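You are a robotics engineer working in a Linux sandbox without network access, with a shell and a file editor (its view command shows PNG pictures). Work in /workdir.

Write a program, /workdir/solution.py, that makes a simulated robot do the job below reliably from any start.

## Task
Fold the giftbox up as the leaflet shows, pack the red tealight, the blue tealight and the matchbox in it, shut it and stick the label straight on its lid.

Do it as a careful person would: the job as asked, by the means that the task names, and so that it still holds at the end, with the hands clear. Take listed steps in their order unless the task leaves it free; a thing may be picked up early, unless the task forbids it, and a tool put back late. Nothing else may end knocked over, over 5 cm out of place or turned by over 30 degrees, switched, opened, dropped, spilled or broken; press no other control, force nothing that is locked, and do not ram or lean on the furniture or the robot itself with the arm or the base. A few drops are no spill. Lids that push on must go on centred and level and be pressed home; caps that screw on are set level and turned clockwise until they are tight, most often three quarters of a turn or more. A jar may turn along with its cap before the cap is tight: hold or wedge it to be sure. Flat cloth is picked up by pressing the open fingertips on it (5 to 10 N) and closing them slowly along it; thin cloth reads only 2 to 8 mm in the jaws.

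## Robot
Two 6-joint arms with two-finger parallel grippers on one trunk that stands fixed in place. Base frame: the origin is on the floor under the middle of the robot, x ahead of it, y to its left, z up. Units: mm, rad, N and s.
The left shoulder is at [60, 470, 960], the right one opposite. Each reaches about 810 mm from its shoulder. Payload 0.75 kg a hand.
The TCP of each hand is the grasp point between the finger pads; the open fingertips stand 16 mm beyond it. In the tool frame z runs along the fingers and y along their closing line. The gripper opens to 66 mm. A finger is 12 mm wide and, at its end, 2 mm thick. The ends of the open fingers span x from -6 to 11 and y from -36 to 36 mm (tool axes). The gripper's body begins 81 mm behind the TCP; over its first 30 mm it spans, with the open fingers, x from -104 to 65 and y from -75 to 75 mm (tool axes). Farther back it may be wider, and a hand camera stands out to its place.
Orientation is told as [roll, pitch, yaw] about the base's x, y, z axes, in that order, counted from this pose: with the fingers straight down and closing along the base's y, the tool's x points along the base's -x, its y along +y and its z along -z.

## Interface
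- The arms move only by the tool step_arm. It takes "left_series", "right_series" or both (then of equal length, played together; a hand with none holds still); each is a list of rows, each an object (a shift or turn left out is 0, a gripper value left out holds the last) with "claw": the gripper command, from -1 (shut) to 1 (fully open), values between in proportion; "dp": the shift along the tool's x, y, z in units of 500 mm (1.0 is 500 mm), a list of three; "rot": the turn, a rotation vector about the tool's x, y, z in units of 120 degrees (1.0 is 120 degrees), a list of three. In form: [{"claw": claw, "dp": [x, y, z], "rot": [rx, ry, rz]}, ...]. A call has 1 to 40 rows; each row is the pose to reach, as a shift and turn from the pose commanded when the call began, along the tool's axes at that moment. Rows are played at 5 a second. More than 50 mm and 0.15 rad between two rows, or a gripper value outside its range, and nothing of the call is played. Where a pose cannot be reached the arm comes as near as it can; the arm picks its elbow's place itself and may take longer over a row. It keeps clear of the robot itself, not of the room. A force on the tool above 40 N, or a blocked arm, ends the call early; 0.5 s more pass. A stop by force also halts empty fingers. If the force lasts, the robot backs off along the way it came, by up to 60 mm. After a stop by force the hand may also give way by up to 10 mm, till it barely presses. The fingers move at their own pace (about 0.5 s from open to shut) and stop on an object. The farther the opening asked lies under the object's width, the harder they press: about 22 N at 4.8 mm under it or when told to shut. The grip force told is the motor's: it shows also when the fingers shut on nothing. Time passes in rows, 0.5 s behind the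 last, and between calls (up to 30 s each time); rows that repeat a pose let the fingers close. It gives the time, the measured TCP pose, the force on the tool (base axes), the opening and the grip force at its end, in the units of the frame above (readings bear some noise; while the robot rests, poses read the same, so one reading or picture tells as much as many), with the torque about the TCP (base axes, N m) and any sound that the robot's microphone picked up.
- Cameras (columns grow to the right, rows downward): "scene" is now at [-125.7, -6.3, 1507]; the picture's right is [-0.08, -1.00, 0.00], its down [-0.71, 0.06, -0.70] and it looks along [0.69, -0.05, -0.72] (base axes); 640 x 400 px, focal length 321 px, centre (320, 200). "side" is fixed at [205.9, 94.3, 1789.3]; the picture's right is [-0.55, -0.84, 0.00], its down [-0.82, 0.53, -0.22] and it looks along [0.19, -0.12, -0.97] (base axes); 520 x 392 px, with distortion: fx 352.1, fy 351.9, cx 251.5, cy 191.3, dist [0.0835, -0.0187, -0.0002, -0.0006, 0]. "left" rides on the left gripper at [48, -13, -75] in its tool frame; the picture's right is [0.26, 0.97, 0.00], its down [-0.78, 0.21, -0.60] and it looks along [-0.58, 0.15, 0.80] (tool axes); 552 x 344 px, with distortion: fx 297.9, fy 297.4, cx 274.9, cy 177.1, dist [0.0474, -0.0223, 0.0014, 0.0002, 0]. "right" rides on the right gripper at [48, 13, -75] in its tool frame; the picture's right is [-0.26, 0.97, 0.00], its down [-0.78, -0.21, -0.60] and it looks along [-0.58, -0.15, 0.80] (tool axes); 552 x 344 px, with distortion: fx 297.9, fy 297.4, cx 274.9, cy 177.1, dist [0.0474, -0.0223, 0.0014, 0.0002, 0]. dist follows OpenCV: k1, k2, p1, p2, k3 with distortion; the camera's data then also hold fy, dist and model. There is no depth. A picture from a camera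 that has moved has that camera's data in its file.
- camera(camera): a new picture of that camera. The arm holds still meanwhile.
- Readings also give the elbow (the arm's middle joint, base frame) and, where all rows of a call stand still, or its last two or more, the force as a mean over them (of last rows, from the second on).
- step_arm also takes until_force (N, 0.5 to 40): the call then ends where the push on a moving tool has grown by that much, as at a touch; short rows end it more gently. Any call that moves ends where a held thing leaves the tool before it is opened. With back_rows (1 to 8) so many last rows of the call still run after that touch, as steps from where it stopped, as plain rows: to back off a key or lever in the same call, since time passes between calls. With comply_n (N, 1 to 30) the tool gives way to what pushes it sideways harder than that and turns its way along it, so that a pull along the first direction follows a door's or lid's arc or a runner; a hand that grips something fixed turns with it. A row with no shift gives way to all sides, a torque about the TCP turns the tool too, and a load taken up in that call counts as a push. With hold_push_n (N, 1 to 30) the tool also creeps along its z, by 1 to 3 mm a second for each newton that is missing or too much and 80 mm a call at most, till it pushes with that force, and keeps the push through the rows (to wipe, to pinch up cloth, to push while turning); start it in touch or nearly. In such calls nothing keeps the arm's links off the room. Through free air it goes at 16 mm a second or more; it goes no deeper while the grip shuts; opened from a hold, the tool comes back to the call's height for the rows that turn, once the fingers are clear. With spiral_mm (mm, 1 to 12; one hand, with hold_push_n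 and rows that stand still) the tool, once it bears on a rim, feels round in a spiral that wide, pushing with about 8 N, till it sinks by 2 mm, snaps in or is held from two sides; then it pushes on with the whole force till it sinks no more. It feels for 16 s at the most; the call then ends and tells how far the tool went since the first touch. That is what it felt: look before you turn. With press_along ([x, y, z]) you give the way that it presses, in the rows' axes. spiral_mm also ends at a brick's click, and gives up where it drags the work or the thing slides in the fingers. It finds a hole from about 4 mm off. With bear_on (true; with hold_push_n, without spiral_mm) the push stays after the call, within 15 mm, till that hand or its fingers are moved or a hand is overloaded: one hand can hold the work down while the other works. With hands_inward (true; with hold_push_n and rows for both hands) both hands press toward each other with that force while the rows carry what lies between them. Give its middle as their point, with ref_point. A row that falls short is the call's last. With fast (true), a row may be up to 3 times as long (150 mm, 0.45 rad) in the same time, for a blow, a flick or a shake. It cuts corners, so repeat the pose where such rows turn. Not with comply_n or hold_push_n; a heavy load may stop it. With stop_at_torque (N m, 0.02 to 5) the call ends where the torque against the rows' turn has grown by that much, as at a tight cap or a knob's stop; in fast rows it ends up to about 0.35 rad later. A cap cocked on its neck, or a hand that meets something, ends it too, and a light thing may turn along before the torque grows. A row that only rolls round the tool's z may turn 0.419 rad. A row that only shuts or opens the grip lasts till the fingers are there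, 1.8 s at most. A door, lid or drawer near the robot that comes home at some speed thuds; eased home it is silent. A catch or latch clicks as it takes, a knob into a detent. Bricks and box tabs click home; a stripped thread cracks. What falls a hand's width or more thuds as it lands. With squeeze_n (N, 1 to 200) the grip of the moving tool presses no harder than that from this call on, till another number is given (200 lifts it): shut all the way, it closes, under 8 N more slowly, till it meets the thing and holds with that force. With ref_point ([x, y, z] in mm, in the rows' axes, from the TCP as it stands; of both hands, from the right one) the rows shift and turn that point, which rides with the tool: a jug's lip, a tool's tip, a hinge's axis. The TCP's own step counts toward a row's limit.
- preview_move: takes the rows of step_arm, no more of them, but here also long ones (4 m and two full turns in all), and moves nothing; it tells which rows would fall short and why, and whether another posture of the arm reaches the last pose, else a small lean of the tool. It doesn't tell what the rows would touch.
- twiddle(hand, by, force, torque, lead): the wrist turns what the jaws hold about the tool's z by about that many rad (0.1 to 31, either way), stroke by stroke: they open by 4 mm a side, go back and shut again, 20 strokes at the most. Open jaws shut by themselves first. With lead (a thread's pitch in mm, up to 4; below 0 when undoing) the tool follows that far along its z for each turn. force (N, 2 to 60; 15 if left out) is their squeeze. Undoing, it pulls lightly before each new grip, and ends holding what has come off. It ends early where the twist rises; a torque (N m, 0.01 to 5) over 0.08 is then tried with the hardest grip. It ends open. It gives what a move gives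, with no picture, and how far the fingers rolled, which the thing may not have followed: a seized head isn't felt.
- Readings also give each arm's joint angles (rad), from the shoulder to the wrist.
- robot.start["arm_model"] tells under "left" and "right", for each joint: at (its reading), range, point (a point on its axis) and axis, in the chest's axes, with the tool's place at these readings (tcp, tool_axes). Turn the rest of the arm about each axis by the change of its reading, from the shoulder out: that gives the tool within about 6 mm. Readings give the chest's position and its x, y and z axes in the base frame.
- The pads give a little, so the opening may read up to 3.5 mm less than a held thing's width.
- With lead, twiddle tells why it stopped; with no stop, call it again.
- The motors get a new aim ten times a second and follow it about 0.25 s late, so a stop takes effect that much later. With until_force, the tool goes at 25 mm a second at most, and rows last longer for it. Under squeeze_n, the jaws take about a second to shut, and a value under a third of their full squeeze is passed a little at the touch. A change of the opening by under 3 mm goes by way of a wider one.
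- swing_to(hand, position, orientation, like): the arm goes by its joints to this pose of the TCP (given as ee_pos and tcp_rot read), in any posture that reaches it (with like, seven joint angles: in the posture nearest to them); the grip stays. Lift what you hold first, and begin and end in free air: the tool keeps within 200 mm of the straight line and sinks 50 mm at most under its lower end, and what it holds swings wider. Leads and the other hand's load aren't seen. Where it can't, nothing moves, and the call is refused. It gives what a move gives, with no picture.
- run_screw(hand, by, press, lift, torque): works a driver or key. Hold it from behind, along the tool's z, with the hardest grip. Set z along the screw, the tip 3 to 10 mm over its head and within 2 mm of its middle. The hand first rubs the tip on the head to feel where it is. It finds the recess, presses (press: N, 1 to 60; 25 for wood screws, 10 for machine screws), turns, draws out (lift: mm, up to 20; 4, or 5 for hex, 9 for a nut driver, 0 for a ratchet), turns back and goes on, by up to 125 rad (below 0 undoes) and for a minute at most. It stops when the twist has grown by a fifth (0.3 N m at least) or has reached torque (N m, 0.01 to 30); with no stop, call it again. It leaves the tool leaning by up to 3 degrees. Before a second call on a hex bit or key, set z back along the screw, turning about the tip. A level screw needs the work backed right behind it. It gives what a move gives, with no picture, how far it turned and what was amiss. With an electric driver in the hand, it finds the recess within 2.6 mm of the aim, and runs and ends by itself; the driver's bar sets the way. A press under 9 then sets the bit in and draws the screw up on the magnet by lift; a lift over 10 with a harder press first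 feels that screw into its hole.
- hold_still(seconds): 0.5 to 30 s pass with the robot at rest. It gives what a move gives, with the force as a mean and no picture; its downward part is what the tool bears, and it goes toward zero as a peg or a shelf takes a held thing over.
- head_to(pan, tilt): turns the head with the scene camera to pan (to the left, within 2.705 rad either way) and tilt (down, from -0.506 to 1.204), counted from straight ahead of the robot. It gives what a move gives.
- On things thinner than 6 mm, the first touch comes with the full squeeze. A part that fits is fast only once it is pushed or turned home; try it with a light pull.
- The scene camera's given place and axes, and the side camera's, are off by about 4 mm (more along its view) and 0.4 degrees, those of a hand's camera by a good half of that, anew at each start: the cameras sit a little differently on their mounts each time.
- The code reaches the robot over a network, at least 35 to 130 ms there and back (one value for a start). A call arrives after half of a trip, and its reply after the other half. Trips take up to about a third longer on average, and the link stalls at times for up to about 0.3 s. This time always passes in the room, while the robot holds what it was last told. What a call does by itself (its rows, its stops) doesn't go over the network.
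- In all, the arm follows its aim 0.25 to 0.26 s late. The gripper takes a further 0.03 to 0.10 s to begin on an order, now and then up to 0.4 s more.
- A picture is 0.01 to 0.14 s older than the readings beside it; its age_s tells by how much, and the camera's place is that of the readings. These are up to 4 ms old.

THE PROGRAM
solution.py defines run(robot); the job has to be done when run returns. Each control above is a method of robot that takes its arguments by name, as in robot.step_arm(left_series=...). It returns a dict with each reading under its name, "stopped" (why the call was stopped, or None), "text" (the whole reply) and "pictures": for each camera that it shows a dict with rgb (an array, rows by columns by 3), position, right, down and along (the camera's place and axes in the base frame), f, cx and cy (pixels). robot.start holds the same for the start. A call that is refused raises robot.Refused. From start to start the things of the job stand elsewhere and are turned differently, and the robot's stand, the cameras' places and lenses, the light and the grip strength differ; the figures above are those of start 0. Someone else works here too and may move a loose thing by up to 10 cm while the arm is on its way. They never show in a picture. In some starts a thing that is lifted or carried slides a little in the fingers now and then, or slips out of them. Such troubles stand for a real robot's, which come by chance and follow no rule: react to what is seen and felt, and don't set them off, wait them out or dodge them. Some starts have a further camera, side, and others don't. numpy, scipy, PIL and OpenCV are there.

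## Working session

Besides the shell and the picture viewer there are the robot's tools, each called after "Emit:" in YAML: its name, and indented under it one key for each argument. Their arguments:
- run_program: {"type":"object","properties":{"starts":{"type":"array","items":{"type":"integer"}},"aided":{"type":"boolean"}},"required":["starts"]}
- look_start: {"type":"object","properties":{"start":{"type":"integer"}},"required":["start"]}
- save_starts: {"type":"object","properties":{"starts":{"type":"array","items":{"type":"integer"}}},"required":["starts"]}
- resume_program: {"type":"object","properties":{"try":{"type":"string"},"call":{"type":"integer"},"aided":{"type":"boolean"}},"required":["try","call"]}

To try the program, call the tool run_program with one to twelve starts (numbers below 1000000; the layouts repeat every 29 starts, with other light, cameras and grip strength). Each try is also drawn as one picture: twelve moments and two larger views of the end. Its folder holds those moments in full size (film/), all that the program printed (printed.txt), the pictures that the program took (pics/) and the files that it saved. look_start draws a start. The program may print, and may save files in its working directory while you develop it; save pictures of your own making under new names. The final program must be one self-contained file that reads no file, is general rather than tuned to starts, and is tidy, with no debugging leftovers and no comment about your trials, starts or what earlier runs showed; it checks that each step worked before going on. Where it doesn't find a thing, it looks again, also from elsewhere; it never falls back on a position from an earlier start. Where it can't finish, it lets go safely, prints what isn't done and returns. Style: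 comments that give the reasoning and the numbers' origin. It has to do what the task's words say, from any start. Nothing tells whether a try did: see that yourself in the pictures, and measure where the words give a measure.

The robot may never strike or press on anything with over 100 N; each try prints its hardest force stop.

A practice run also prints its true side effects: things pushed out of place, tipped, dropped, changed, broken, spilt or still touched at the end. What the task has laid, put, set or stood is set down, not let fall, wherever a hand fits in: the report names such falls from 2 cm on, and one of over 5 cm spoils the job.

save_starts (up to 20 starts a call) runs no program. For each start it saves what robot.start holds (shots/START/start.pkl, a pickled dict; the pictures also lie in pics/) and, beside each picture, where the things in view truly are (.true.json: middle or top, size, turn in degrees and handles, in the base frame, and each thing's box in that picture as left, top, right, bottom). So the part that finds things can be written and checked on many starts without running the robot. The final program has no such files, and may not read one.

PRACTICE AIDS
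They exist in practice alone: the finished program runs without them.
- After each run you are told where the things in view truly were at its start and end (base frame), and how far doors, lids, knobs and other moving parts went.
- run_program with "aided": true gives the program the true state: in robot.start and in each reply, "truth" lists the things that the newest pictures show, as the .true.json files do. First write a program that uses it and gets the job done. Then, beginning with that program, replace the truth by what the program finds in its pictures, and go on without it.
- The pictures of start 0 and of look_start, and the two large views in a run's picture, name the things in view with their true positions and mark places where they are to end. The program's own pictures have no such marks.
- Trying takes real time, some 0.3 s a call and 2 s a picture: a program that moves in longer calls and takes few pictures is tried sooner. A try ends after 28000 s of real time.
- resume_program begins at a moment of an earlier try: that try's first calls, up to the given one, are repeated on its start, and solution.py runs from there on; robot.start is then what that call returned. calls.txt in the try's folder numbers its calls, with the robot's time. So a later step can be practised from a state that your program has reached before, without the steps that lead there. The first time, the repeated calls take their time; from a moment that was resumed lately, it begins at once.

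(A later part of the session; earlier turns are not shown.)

Emit:
run_program:
  starts: [4]
  aided: true

```text
start 4: the program ran to its end; ended at 14 s after 24 calls; force stops 0; side effects: none; picture: runs/003_start4/film.png
truly, at the start (base frame, mm): giftbox middle [339.0, -50.0, 749.0], turned -90.0 degrees; red tealight middle [524.0, 319.0, 759.0], turned 113.0 degrees; giftbox inside top [343.0, -50.0, 750.0], turned -90.0 degrees; blue tealight middle [434.0, 207.0, 759.0], turned -144.0 degrees; matchbox middle [553.0, 144.0, 756.0], turned -83.0 degrees; label middle [393.0, -355.0, 823.0], turned -90.0 degrees; giftbox right outer wall middle [339.0, -189.0, 749.0], turned to 0.0 degrees (shut 90.0, open 0.0); giftbox right front ear middle [271.0, -183.0, 749.0], turned to -0.0 degrees (shut 90.0, open 0.0); giftbox right wall top middle [339.0, -215.0, 749.0], turned to -0.0 degrees (shut 90.0, open 0.0); giftbox right back ear middle [407.0, -183.0, 749.0], turned to 0.0 degrees (shut 90.0, open 0.0); giftbox right inner wall middle [339.0, -240.0, 749.0], turned to -0.0 degrees (shut 90.0, open 0.0); giftbox front wall middle [270.0, -50.0, 749.0], turned to 0.0 degrees (shut 90.0, open 0.0); giftbox left inner wall middle [339.0, 140.0, 749.0], turned to -0.0 degrees (shut 90.0, open 0.0); giftbox left wall top middle [339.0, 115.0, 749.0], turned to -0.0 degrees (shut 90.0, open 0.0); giftbox left outer wall middle [339.0, 89.0, 749.0], turned to 0.0 degrees (shut 90.0, open 0.0); giftbox left front ear middle [271.0, 83.0, 749.0], turned to -0.0 degrees (shut 90.0, open 0.0)
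truly, at the end (base frame, mm): giftbox middle [339.0, -50.0, 749.0], turned -90.0 degrees; red tealight middle [524.0, 319.0, 759.0], turned 113.0 degrees; giftbox inside top [343.0, -50.0, 750.0], turned -90.0 degrees; blue tealight middle [434.0, 207.0, 759.0], turned -144.0 degrees; matchbox middle [553.0, 144.0, 756.0], turned -83.0 degrees; label middle [393.0, -355.0, 823.0], turned -90.0 degrees; giftbox right outer wall middle [339.0, -189.0, 749.0], turned to 0.0 degrees (shut 90.0, open 0.0); giftbox right wall top middle [339.0, -215.0, 749.0], turned to -0.0 degrees (shut 90.0, open 0.0); giftbox right front ear middle [271.0, -183.0, 749.0], turned to -0.0 degrees (shut 90.0, open 0.0); giftbox right back ear middle [407.0, -183.0, 749.0], turned to 0.0 degrees (shut 90.0, open 0.0); giftbox right inner wall middle [339.0, -240.0, 749.0], turned to -0.0 degrees (shut 90.0, open 0.0); giftbox front wall middle [270.0, -50.0, 749.0], turned to 0.0 degrees (shut 90.0, open 0.0); giftbox back wall middle [409.0, -50.0, 749.0], turned to -0.0 degrees (shut 90.0, open 0.0); green project board middle [404.0, -50.0, 744.0], turned -90.0 degrees; giftbox right lid wing middle [478.0, -174.0, 749.0], turned to 0.0 degrees (shut 90.0, open 0.0); giftbox lid middle [477.0, -50.0, 749.0], turned to -0.0 degrees (shut 90.0, open 0.0)
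truly, parts that move: giftbox right outer wall turns from 90 (shut) to 0 (open) degrees: 0 at the start, 0 to 0 on the way, 0 at the end; giftbox right front ear turns from 90 (shut) to 0 (open) degrees: -0 at the start, -0 to -0 on the way, -0 at the end; giftbox right wall top turns from 90 (shut) to 0 (open) degrees: -0 at the start, -0 to -0 on the way, -0 at the end; giftbox right back ear turns from 90 (shut) to 0 (open) degrees: 0 at the start, 0 to 0 on the way, 0 at the end; giftbox right inner wall turns from 90 (shut) to 0 (open) degrees: -0 at the start, -0 to -0 on the way, -0 at the end; giftbox front wall turns from 90 (shut) to 0 (open) degrees: 0 at the start, 0 to 0 on the way, 0 at the end; giftbox left inner wall turns from 90 (shut) to 0 (open) degrees: -0 at the start, -0 to -0 on the way, -0 at the end; giftbox left wall top turns from 90 (shut) to 0 (open) degrees: -0 at the start, -0 to -0 on the way, -0 at the end

head pan, tilt: [0.086, 0.89]
refused [400, -50, 950] [0, 0.6, 0] it found no way there; nothing moved
right [300, -350, 880] [0, -0.3, 0] time_s: 10.4
left_ee_pos: [331.2, 418.8, 1094.3]
left_tcp_rot: [0.004, 0.023, -0.002]
left_contact_force: [2.2, -1.3, 0.7]
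left_torque: [0.01, -0.01, 0.06]
left_opening: 65.8
left_grasp_force: 0.0
left_joint angles: [0.187, -0.255, 0.0, 1.73, 0.0, 1.691, 0.183]
left_elbow: [43.6, 473.0, 1265.7]
right_ee_pos: [298.2, -350.1, 876.1]
right_tcp_rot: [-0.012, -0.292, 0.005]
right_contact_force: [2.3, 3.2, -1.1]
right_torque: [0.02, -0.05, -0.04]
right_opening: 66.3
right_grasp_force: 0.0
right_joint angles: [0.592, -0.218, 0.0, 2.51, -0.288, 0.632, 0.803]
right_elbow: [51.5, -474.0, 1266.0]
chest position: [-0.2, -0.0, 959.9]
chest axes: [[1.0, 0.0, 0.0], [0.0, 1.0, 0.0], [0.0, 0.0, 1.0]]
head pan, tilt: [0.086, 0.89]
right [340, -150, 820] [0, 0.3, 0] time_s: 12.3
left_ee_pos: [331.1, 418.9, 1094.3]
left_tcp_rot: [0.004, 0.023, -0.002]
left_contact_force: [0.8, -1.3, 1.2]
left_torque: [0.01, -0.01, 0.04]
left_opening: 65.8
left_grasp_force: 0.0
left_joint angles: [0.185, -0.255, 0.0, 1.73, 0.0, 1.691, 0.183]
left_elbow: [43.6, 473.0, 1265.7]
right_ee_pos: [337.5, -156.0, 813.8]
right_tcp_rot: [-0.021, 0.307, -0.012]
right_contact_force: [-3.5, -3.9, 1.9]
right_torque: [-0.03, -0.07, -0.01]
right_opening: 66.3
right_grasp_force: 0.0
right_joint angles: [0.754, 0.593, 0.0, 1.583, 0.209, 1.211, 0.663]
right_elbow: [219.2, -322.3, 1175.1]
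chest position: [-0.2, -0.0, 959.9]
chest axes: [[1.0, 0.0, 0.0], [0.0, 1.0, 0.0], [0.0, 0.0, 1.0]]
head pan, tilt: [0.086, 0.89]
time_s: 13.9
left_ee_pos: [331.0, 419.0, 1094.4]
left_tcp_rot: [0.004, 0.023, -0.002]
left_contact_force: [1.9, -0.8, 0.2]
left_mean force: [2.07, -1.05, 0.3]
left_torque: [0.01, -0.03, 0.05]
left_opening: 65.8
left_grasp_force: 0.1
left_joint angles: [0.185, -0.255, 0.0, 1.73, 0.0, 1.691, 0.183]
left_elbow: [43.6, 473.0, 1265.7]
right_ee_pos: [337.1, -154.4, 814.0]
right_tcp_rot: [-0.015, 0.314, -0.01]
right_contact_force: [-1.5, -2.3, 0.8]
right_mean force: [-2.98, -3.03, 1.05]
right_torque: [-0.03, -0.05, -0.05]
right_opening: 0.1
right_grasp_force: 25.8
right_joint angles: [0.754, 0.597, 0.0, 1.578, 0.216, 1.216, 0.66]
right_elbow: [217.9, -320.9, 1175.0]
right joints allow a turn about the tool's z of: [2.269, -3.665]
chest position: [-0.2, -0.0, 959.9]
chest axes: [[1.0, 0.0, 0.0], [0.0, 1.0, 0.0], [0.0, 0.0, 1.0]]
head pan, tilt: [0.086, 0.89] dict_keys([])
```

```bash
cd /workdir; ls -R runs/003_start4; cat runs/003_start4/calls.txt; head -c 1800 runs/003_start4/printed.txt; grep -n refused runs/003_start4/printed.txt
```

```text
runs/003_start4:
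calls.txt
film
film.png
pics
printed.txt
solution.py

runs/003_start4/film:
00_0s.png
01_0s.png
02_3s.png
03_3s.png
04_3s.png
05_10s.png
06_10s.png
07_14s.png
08_14s.png
09_14s.png
10_14s.png
11_14s.png

runs/003_start4/pics:
000_left.json
000_left.png
000_right.json
000_right.png
000_scene.json
000_scene.png
000_side.json
000_side.png
003_scene.json
003_scene.png
004_side.json
004_side.png
006_right.json
006_right.png
008_right.json
008_right.png
010_right.json
010_right.png
012_right.json
012_right.png
014_right.json
014_right.png
016_right.json
016_right.png
019_right.json
019_right.png
021_right.json
021_right.png
023_right.json
023_right.png
024_side.json
024_side.png
025_scene.json
025_scene.png
1 1.6 s swing_to
2 3.1 s swing_to
3 3.2 s camera
4 3.3 s camera
5 5.2 s swing_to
6 5.3 s camera
7 6.3 s swing_to
8 6.4 s camera
9 6.6 s camera
10 6.7 s camera
11 7.8 s swing_to
12 7.8 s camera
13 8.0 s camera
14 10.4 s swing_to
15 10.4 s camera
16 12.3 s swing_to
17 12.3 s camera
18 13.9 s step_arm
19 14.0 s camera
20 14.0 s camera
21 14.1 s camera
dict_keys(['stopped', 'text', 'time_s', 'left_ee_pos', 'left_tcp_rot', 'left_contact_force', 'left_torque', 'left_opening', 'left_grasp_force', 'left_joint angles', 'left_elbow', 'right_ee_pos', 'right_tcp_rot', 'right_contact_force', 'right_torque', 'right_opening', 'right_grasp_force', 'right_joint angles', 'right_elbow', 'chest position', 'chest axes', 'head pan, tilt', 'truth', 'pictures', 'arm_model'])
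['Refused', 'start']
left [330, 420, 1100] [0, 0, 0] time_s: 1.6
left_ee_pos: [331.9, 418.1, 1094.5]
left_tcp_rot: [0.003, 0.021, -0.002]
left_contact_force: [3.4, -1.3, 2.3]
left_torque: [0.0, -0.03, 0.01]
left_opening: 65.8
left_grasp_force: 0.1
left_joint angles: [0.188, -0.253, 0.0, 1.728, 0.0, 1.689, 0.187]
left_elbow: [45.0, 472.4, 1266.3]
right_ee_pos: [320.7, -147.6, 1050.0]
right_tcp_rot: [-0.015, 0.011, 0.003]
right_contact_force: [2.3, 2.5, 0.7]
right_torque: [-0.05, 0.04, 0.01]
right_opening: 66.3
right_grasp_force: 0.0
right_joint angles: [0.89, 0.202, 0.0, 1.342, 0.0, 1.616, 0.887]
right_elbow: [136.8, -376.8, 1240.7]
chest position: [-0.2, -0.0, 959.9]
chest axes: [[1.0, 0.0001, 0.0], [-0.0001, 1.0, 0.0], [0.0, 0.0, 1.0]]
head pan, tilt: [0.086, 0.89]
right [330, -420, 1100] [0, 0, 0] time_s: 3.1
left_ee_pos: [331.6, 418.5, 1094.4]
left_tcp_rot: [0.004, 0.023, -0.003]
left_contact_force: [2.4, -1.0, 1.0]
left_torque: [0.03, -0.04, 0.07]
left_opening: 65.8
left_grasp_force: 0.1
left_joint angles: [0.187, -0.253, 0.0, 1.728, 0.0, 1.691, 0.183]
left_elbow: [45.0, 472.4, 1266.3]
right_ee_pos: [332.4, -418.6, 1094.8]
right_tcp_rot: [-0.004, 0.016, -0.002]
right_contact_force: [3.7, 0.9, 2.1]
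right_torque: [0.0, -0.03, -0.02]
right_opening: 66.3
right_grasp_force: 0.0
right_joint angles: [0.187, -0.255, 0.0, 1.728, 0.0, 1.686, 0.187]
right_elbow: [40.8, -47283:refused [600, 20, 960] [0, -0.7, 0] it found no way there; nothing moved
84:refused [600, 20, 860] [0, -0.7, 0] it found no way there; nothing moved
105:refused [400, -50, 950] [0, 0.6, 0] it found no way there; nothing moved
```

```bash
cd /workdir; cat > mont.py <<'E'
import cv2,sys,numpy as np
# mont.py out cols scale files...
out,cols,sc=sys.argv[1],int(sys.argv[2]),float(sys.argv[3])
ims=[]
for f in sys.argv[4:]:
    im=cv2.imread(f)
    if im is None: continue
    if '_right' in f or '_left' in f: im=im[::-1,::-1]
    im=cv2.resize(im,None,fx=sc,fy=sc,interpolation=cv2.INTER_CUBIC if sc>1 else cv2.INTER_AREA)
    cv2.putText(im,f.split('/')[-1][:-4],(3,14),0,0.5,(0,255,255),1)
    ims.append(im)
H=max(i.shape[0] for i in ims);W=max(i.shape[1] for i in ims)
n=(len(ims)+cols-1)//cols
M=np.zeros((H*n,W*cols,3),np.uint8)
for k,i in enumerate(ims): M[k//cols*H:k//cols*H+i.shape[0],k%cols*W:k%cols*W+i.shape[1]]=i
cv2.imwrite(out,M)
E
cd runs/003_start4/pics; python3 /workdir/mont.py /workdir/pics/a.png 2 1.8 006_right.png 008_right.png 014_right.png 019_right.png 021_right.png 023_right.png
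```

```text
(no output)
```

View /workdir/pics/a.png

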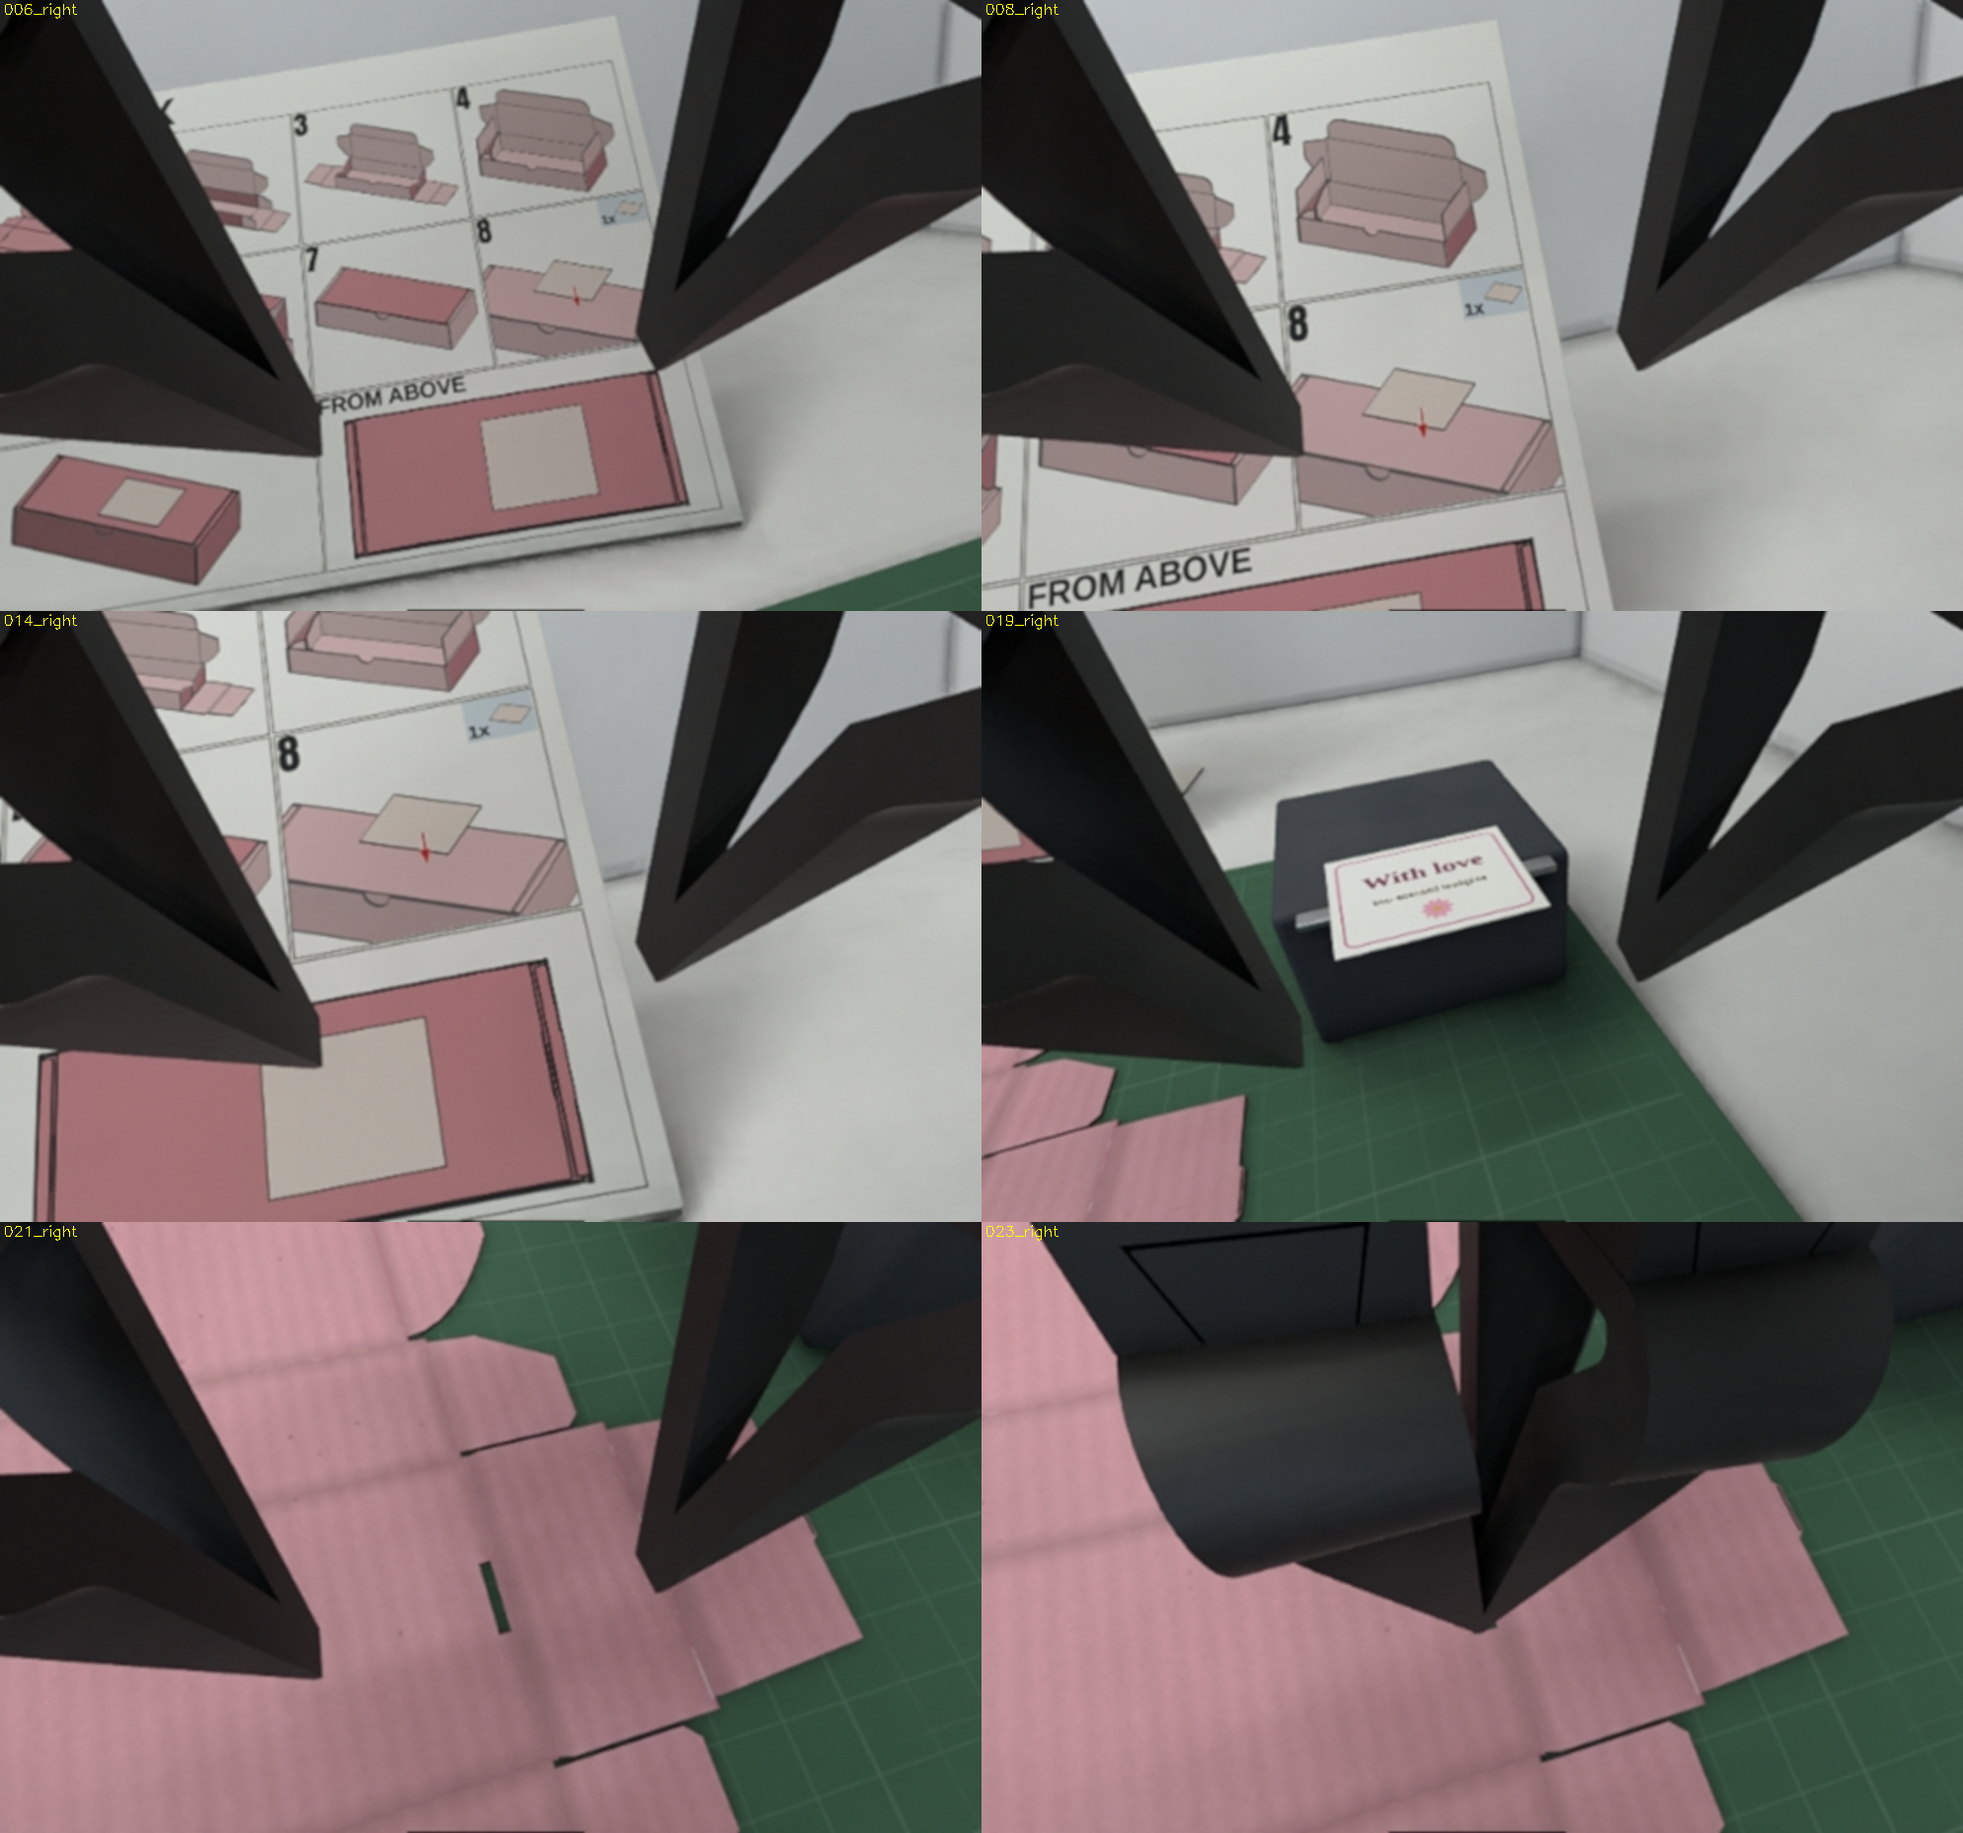

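```bash
cd /workdir/runs/003_start4/pics; python3 /workdir/mont.py /workdir/pics/a.png 2 1.6 003_scene.png 004_side.png 025_scene.png 024_side.png; python3 -c "
import cv2
print(cv2.imread('../film.png').shape, cv2.imread('../film/11_14s.png').shape)"
```

```text
(1000, 1280, 3) (400, 640, 3)
```

View /workdir/pics/a.png

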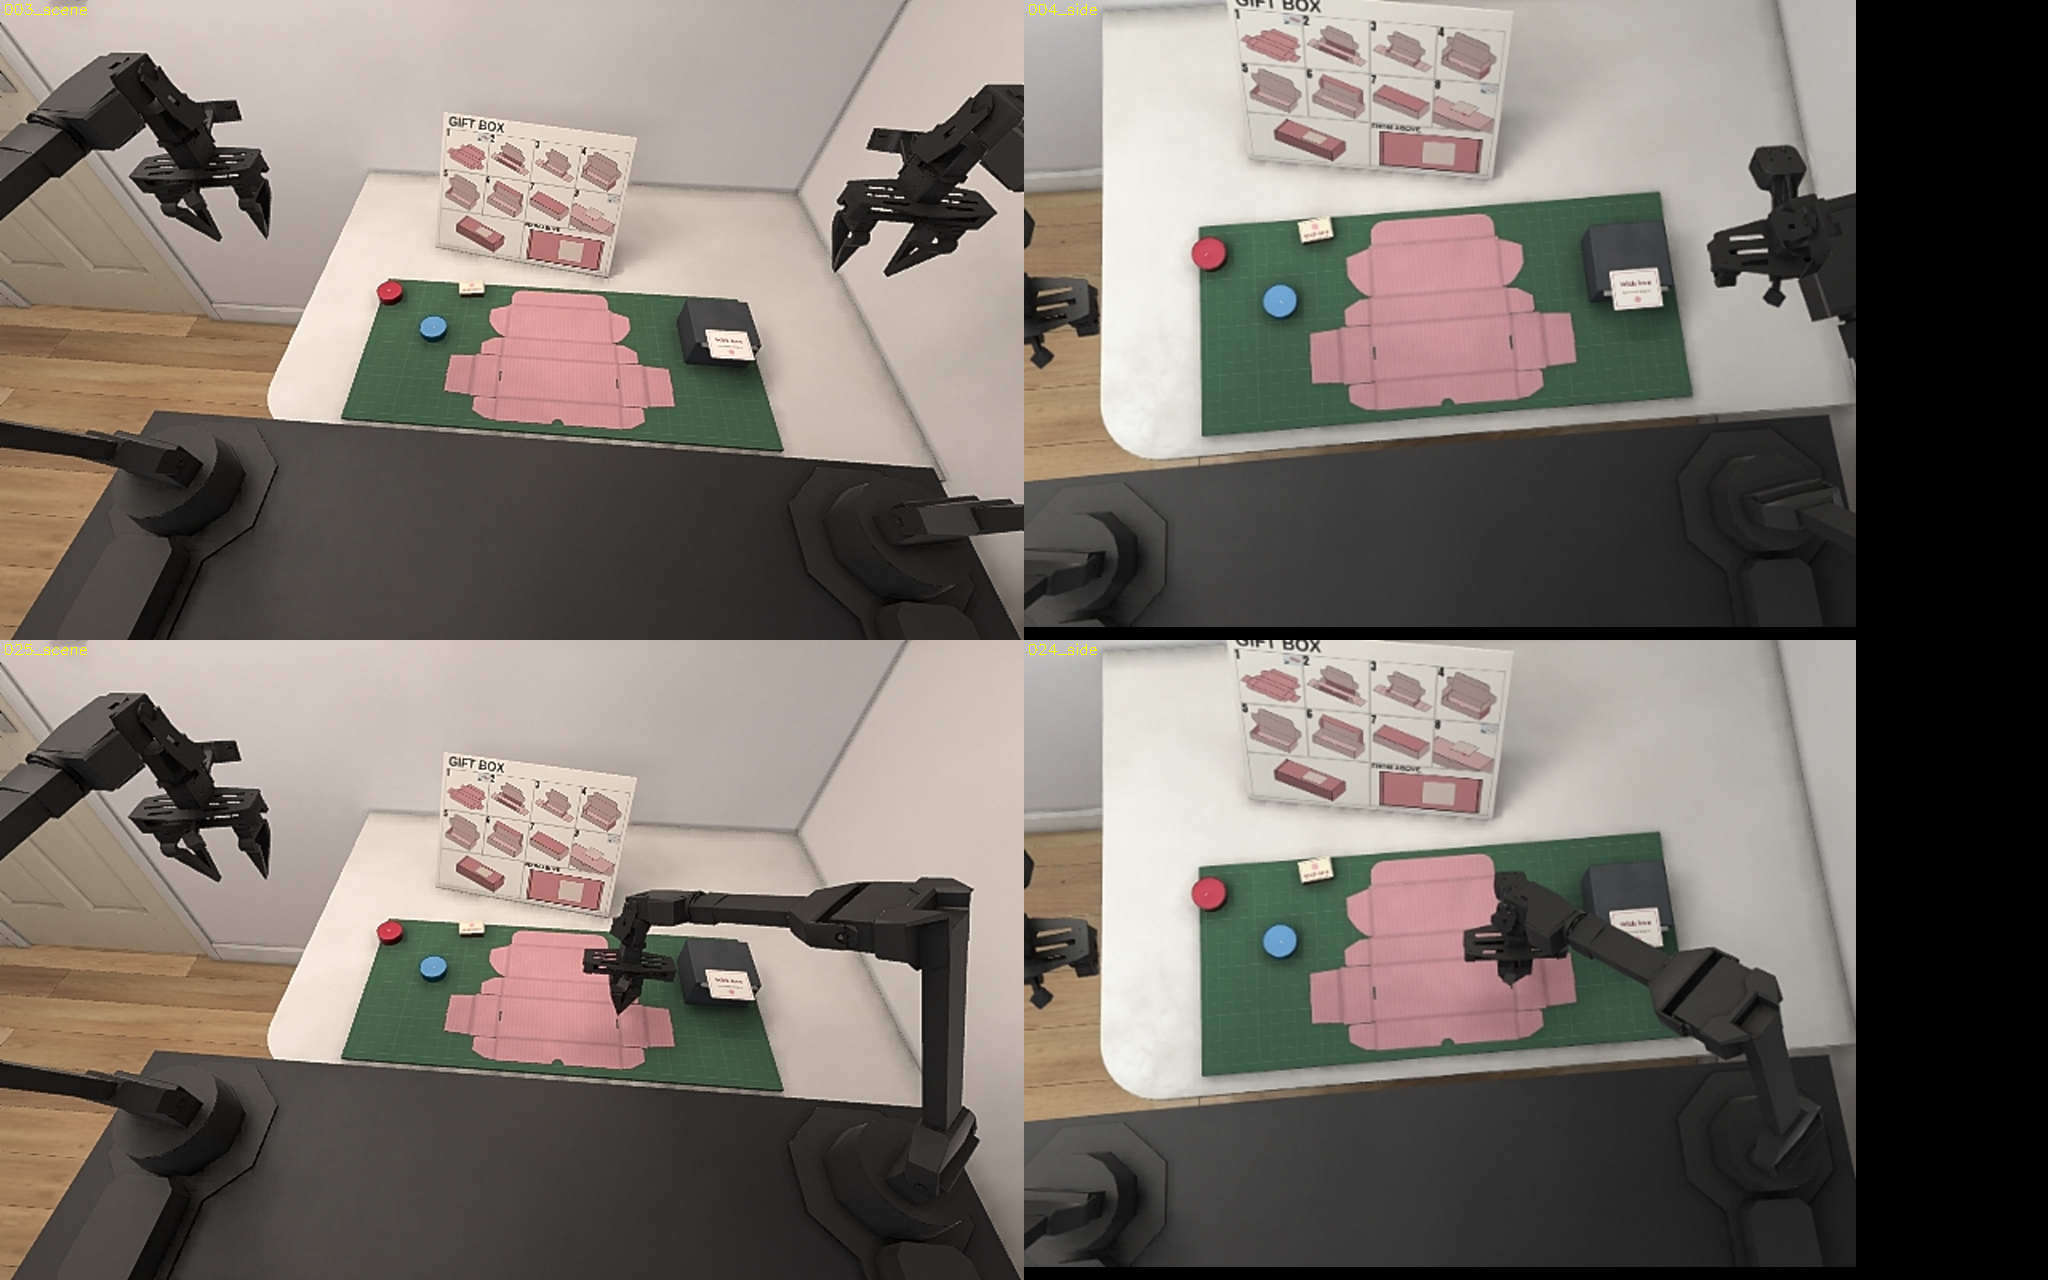

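View /workdir/runs/003_start4/film.png

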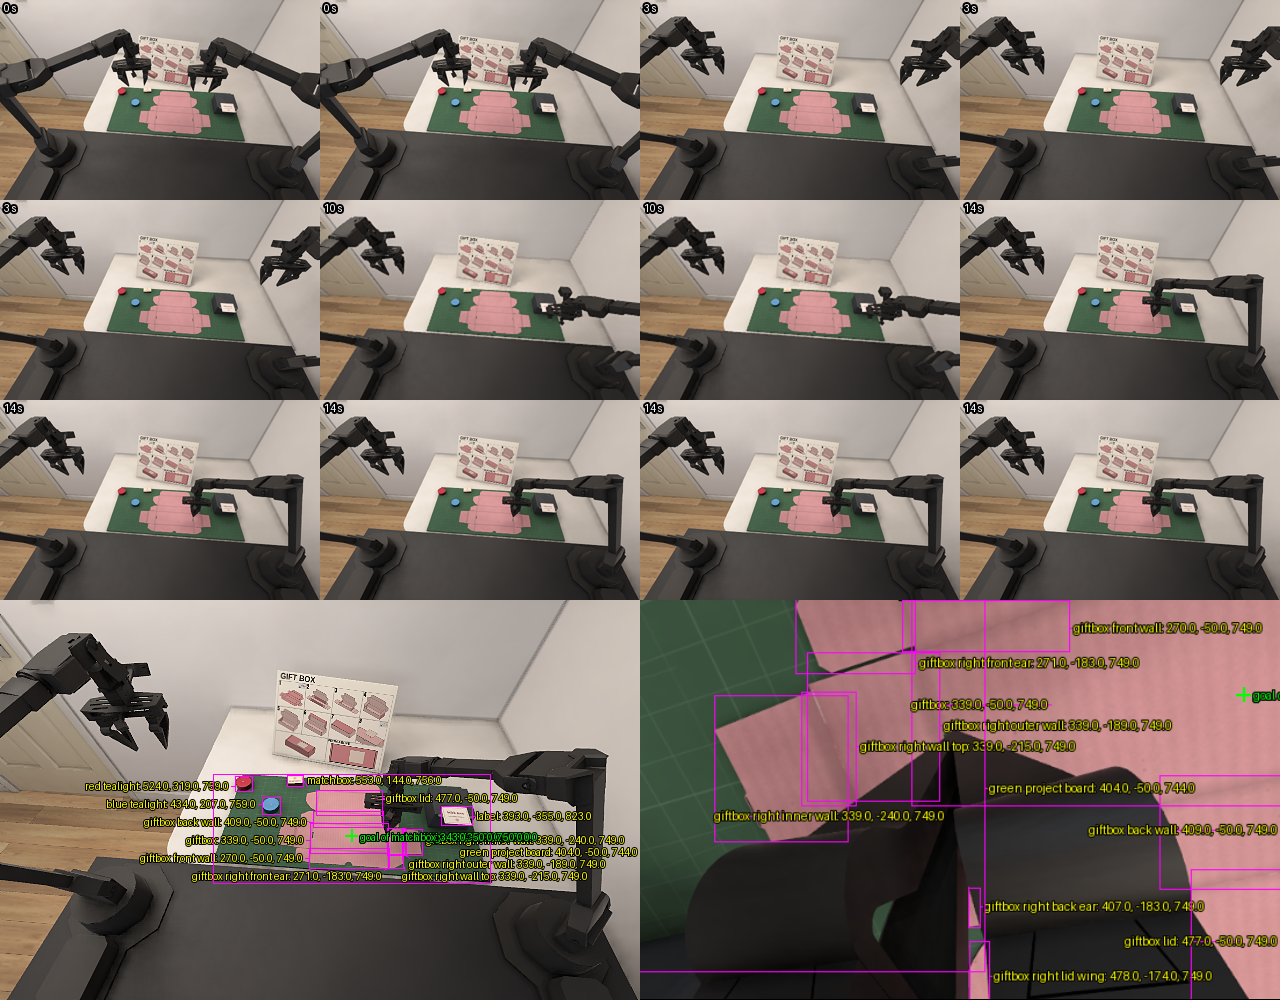

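View /workdir/pics/b.png

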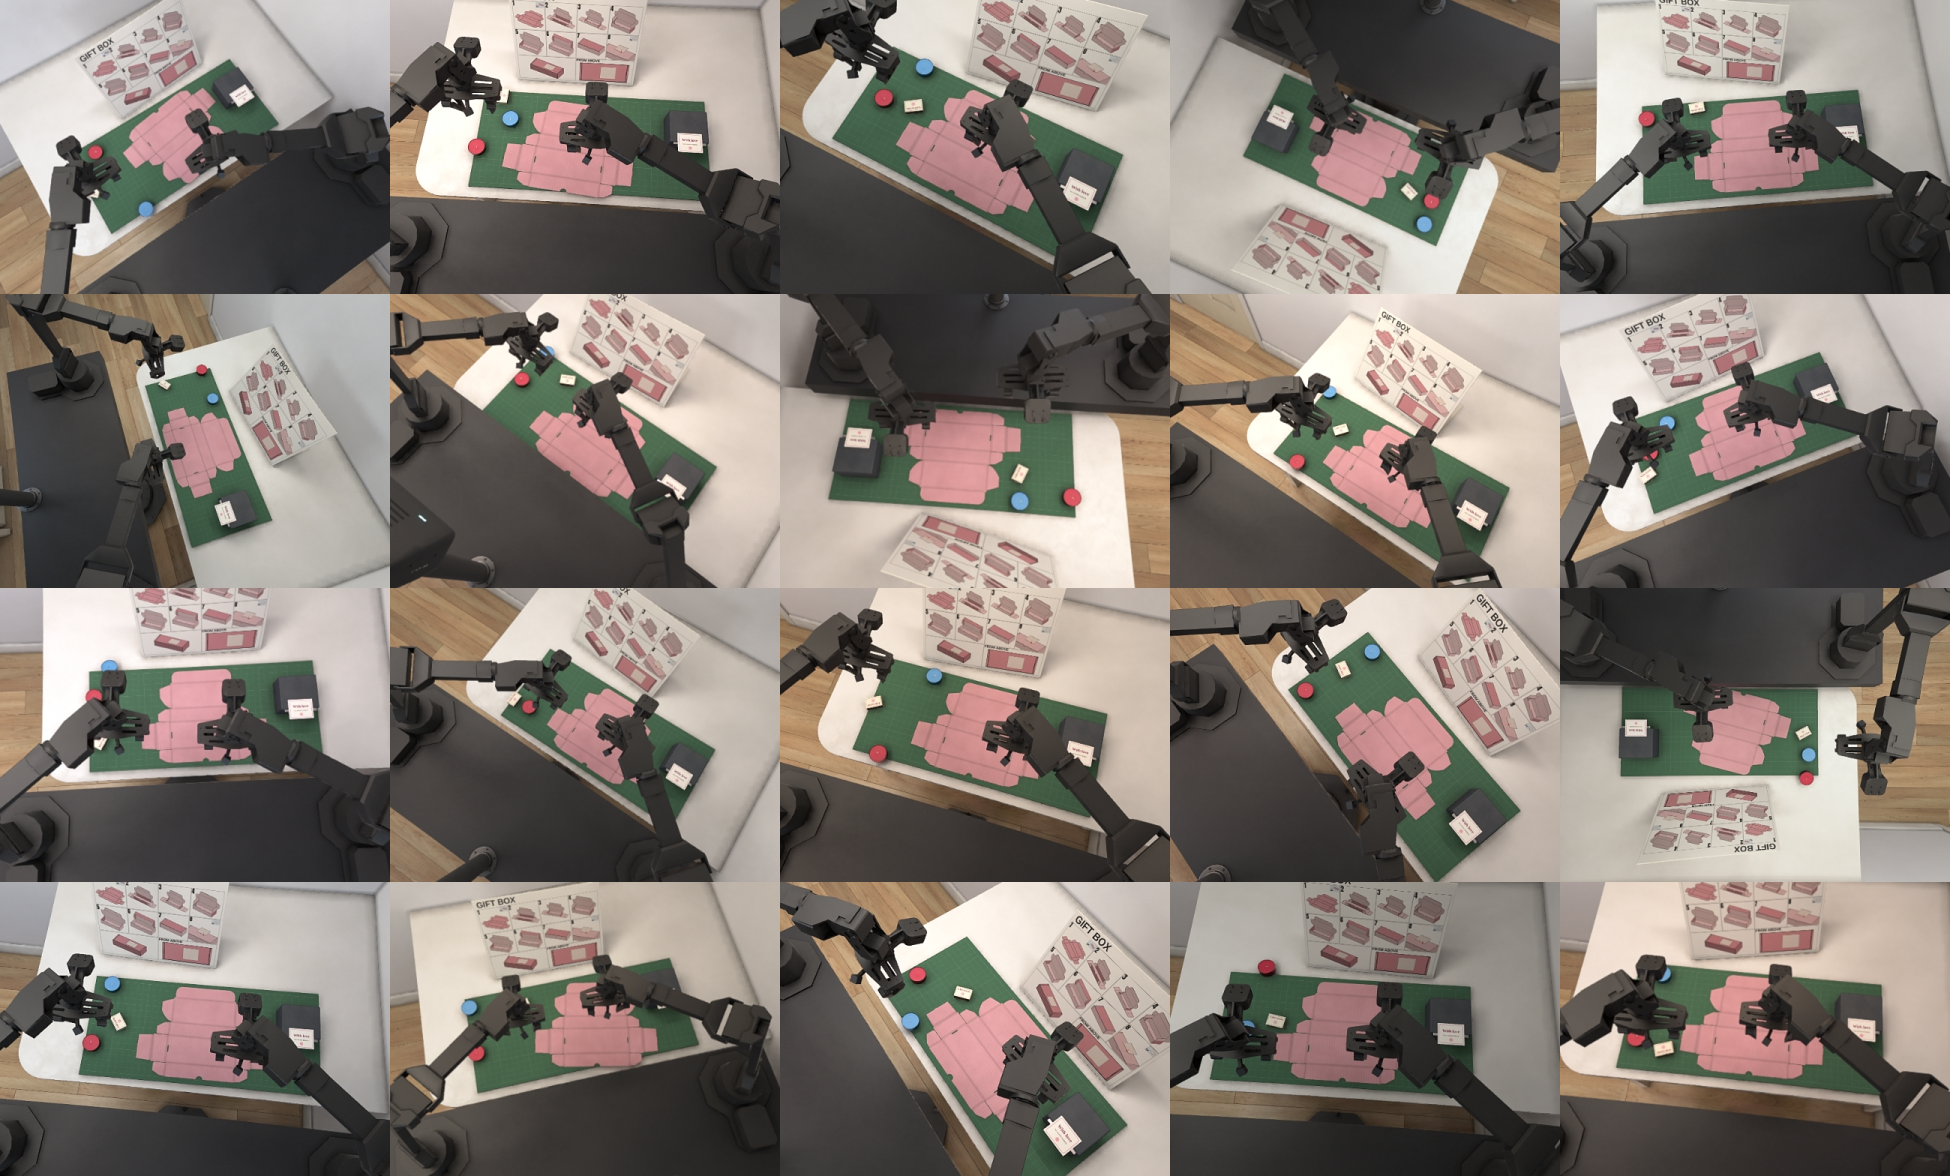

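Emit:
save_starts:
  starts: [29,58,87,116,30,43,45,1001,1002,1003,1004,1005,50001,50002,50003,50004,777001,777002,777003,777004]

```text
shots/29: start.pkl, pics/000_scene.true.json, pics/000_right.true.json, pics/000_left.true.json, pics/000_side.true.json
shots/58: start.pkl, pics/000_scene.true.json, pics/000_right.true.json, pics/000_left.true.json, pics/000_side.true.json
shots/87: start.pkl, pics/000_scene.true.json, pics/000_right.true.json, pics/000_left.true.json, pics/000_side.true.json
shots/116: start.pkl, pics/000_scene.true.json, pics/000_right.true.json, pics/000_left.true.json, pics/000_side.true.json
shots/30: start.pkl, pics/000_scene.true.json, pics/000_right.true.json, pics/000_left.true.json, pics/000_side.true.json
shots/43: start.pkl, pics/000_scene.true.json, pics/000_right.true.json, pics/000_left.true.json, pics/000_side.true.json
shots/45: start.pkl, pics/000_scene.true.json, pics/000_right.true.json, pics/000_left.true.json, pics/000_side.true.json
shots/1001: start.pkl, pics/000_scene.true.json, pics/000_right.true.json, pics/000_left.true.json, pics/000_side.true.json
shots/1002: start.pkl, pics/000_scene.true.json, pics/000_right.true.json, pics/000_left.true.json, pics/000_side.true.json
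shots/1003: start.pkl, pics/000_scene.true.json, pics/000_right.true.json, pics/000_left.true.json, pics/000_side.true.json
shots/1004: start.pkl, pics/000_scene.true.json, pics/000_right.true.json, pics/000_left.true.json, pics/000_side.true.json
shots/1005: start.pkl, pics/000_scene.true.json, pics/000_right.true.json, pics/000_left.true.json, pics/000_side.true.json
shots/50001: start.pkl, pics/000_scene.true.json, pics/000_right.true.json, pics/000_left.true.json, pics/000_side.true.json
shots/50002: start.pkl, pics/000_scene.true.json, pics/000_right.true.json, pics/000_left.true.json, pics/000_side.true.json
shots/50003: start.pkl, pics/000_scene.true.json, pics/000_right.true.json, pics/000_left.true.json, pics/000_side.true.json
shots/50004: start.pkl, pics/000_scene.true.json, pics/000_right.true.json, pics/000_left.true.json, pics/000_side.true.json
shots/777001: start.pkl, pics/000_scene.true.json, pics/000_right.true.json, pics/000_left.true.json, pics/000_side.true.json
shots/777002: start.pkl, pics/000_scene.true.json, pics/000_right.true.json, pics/000_left.true.json, pics/000_side.true.json
shots/777003: start.pkl, pics/000_scene.true.json, pics/000_right.true.json, pics/000_left.true.json, pics/000_side.true.json
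shots/777004: start.pkl, pics/000_scene.true.json, pics/000_right.true.json, pics/000_left.true.json, pics/000_side.true.json
```

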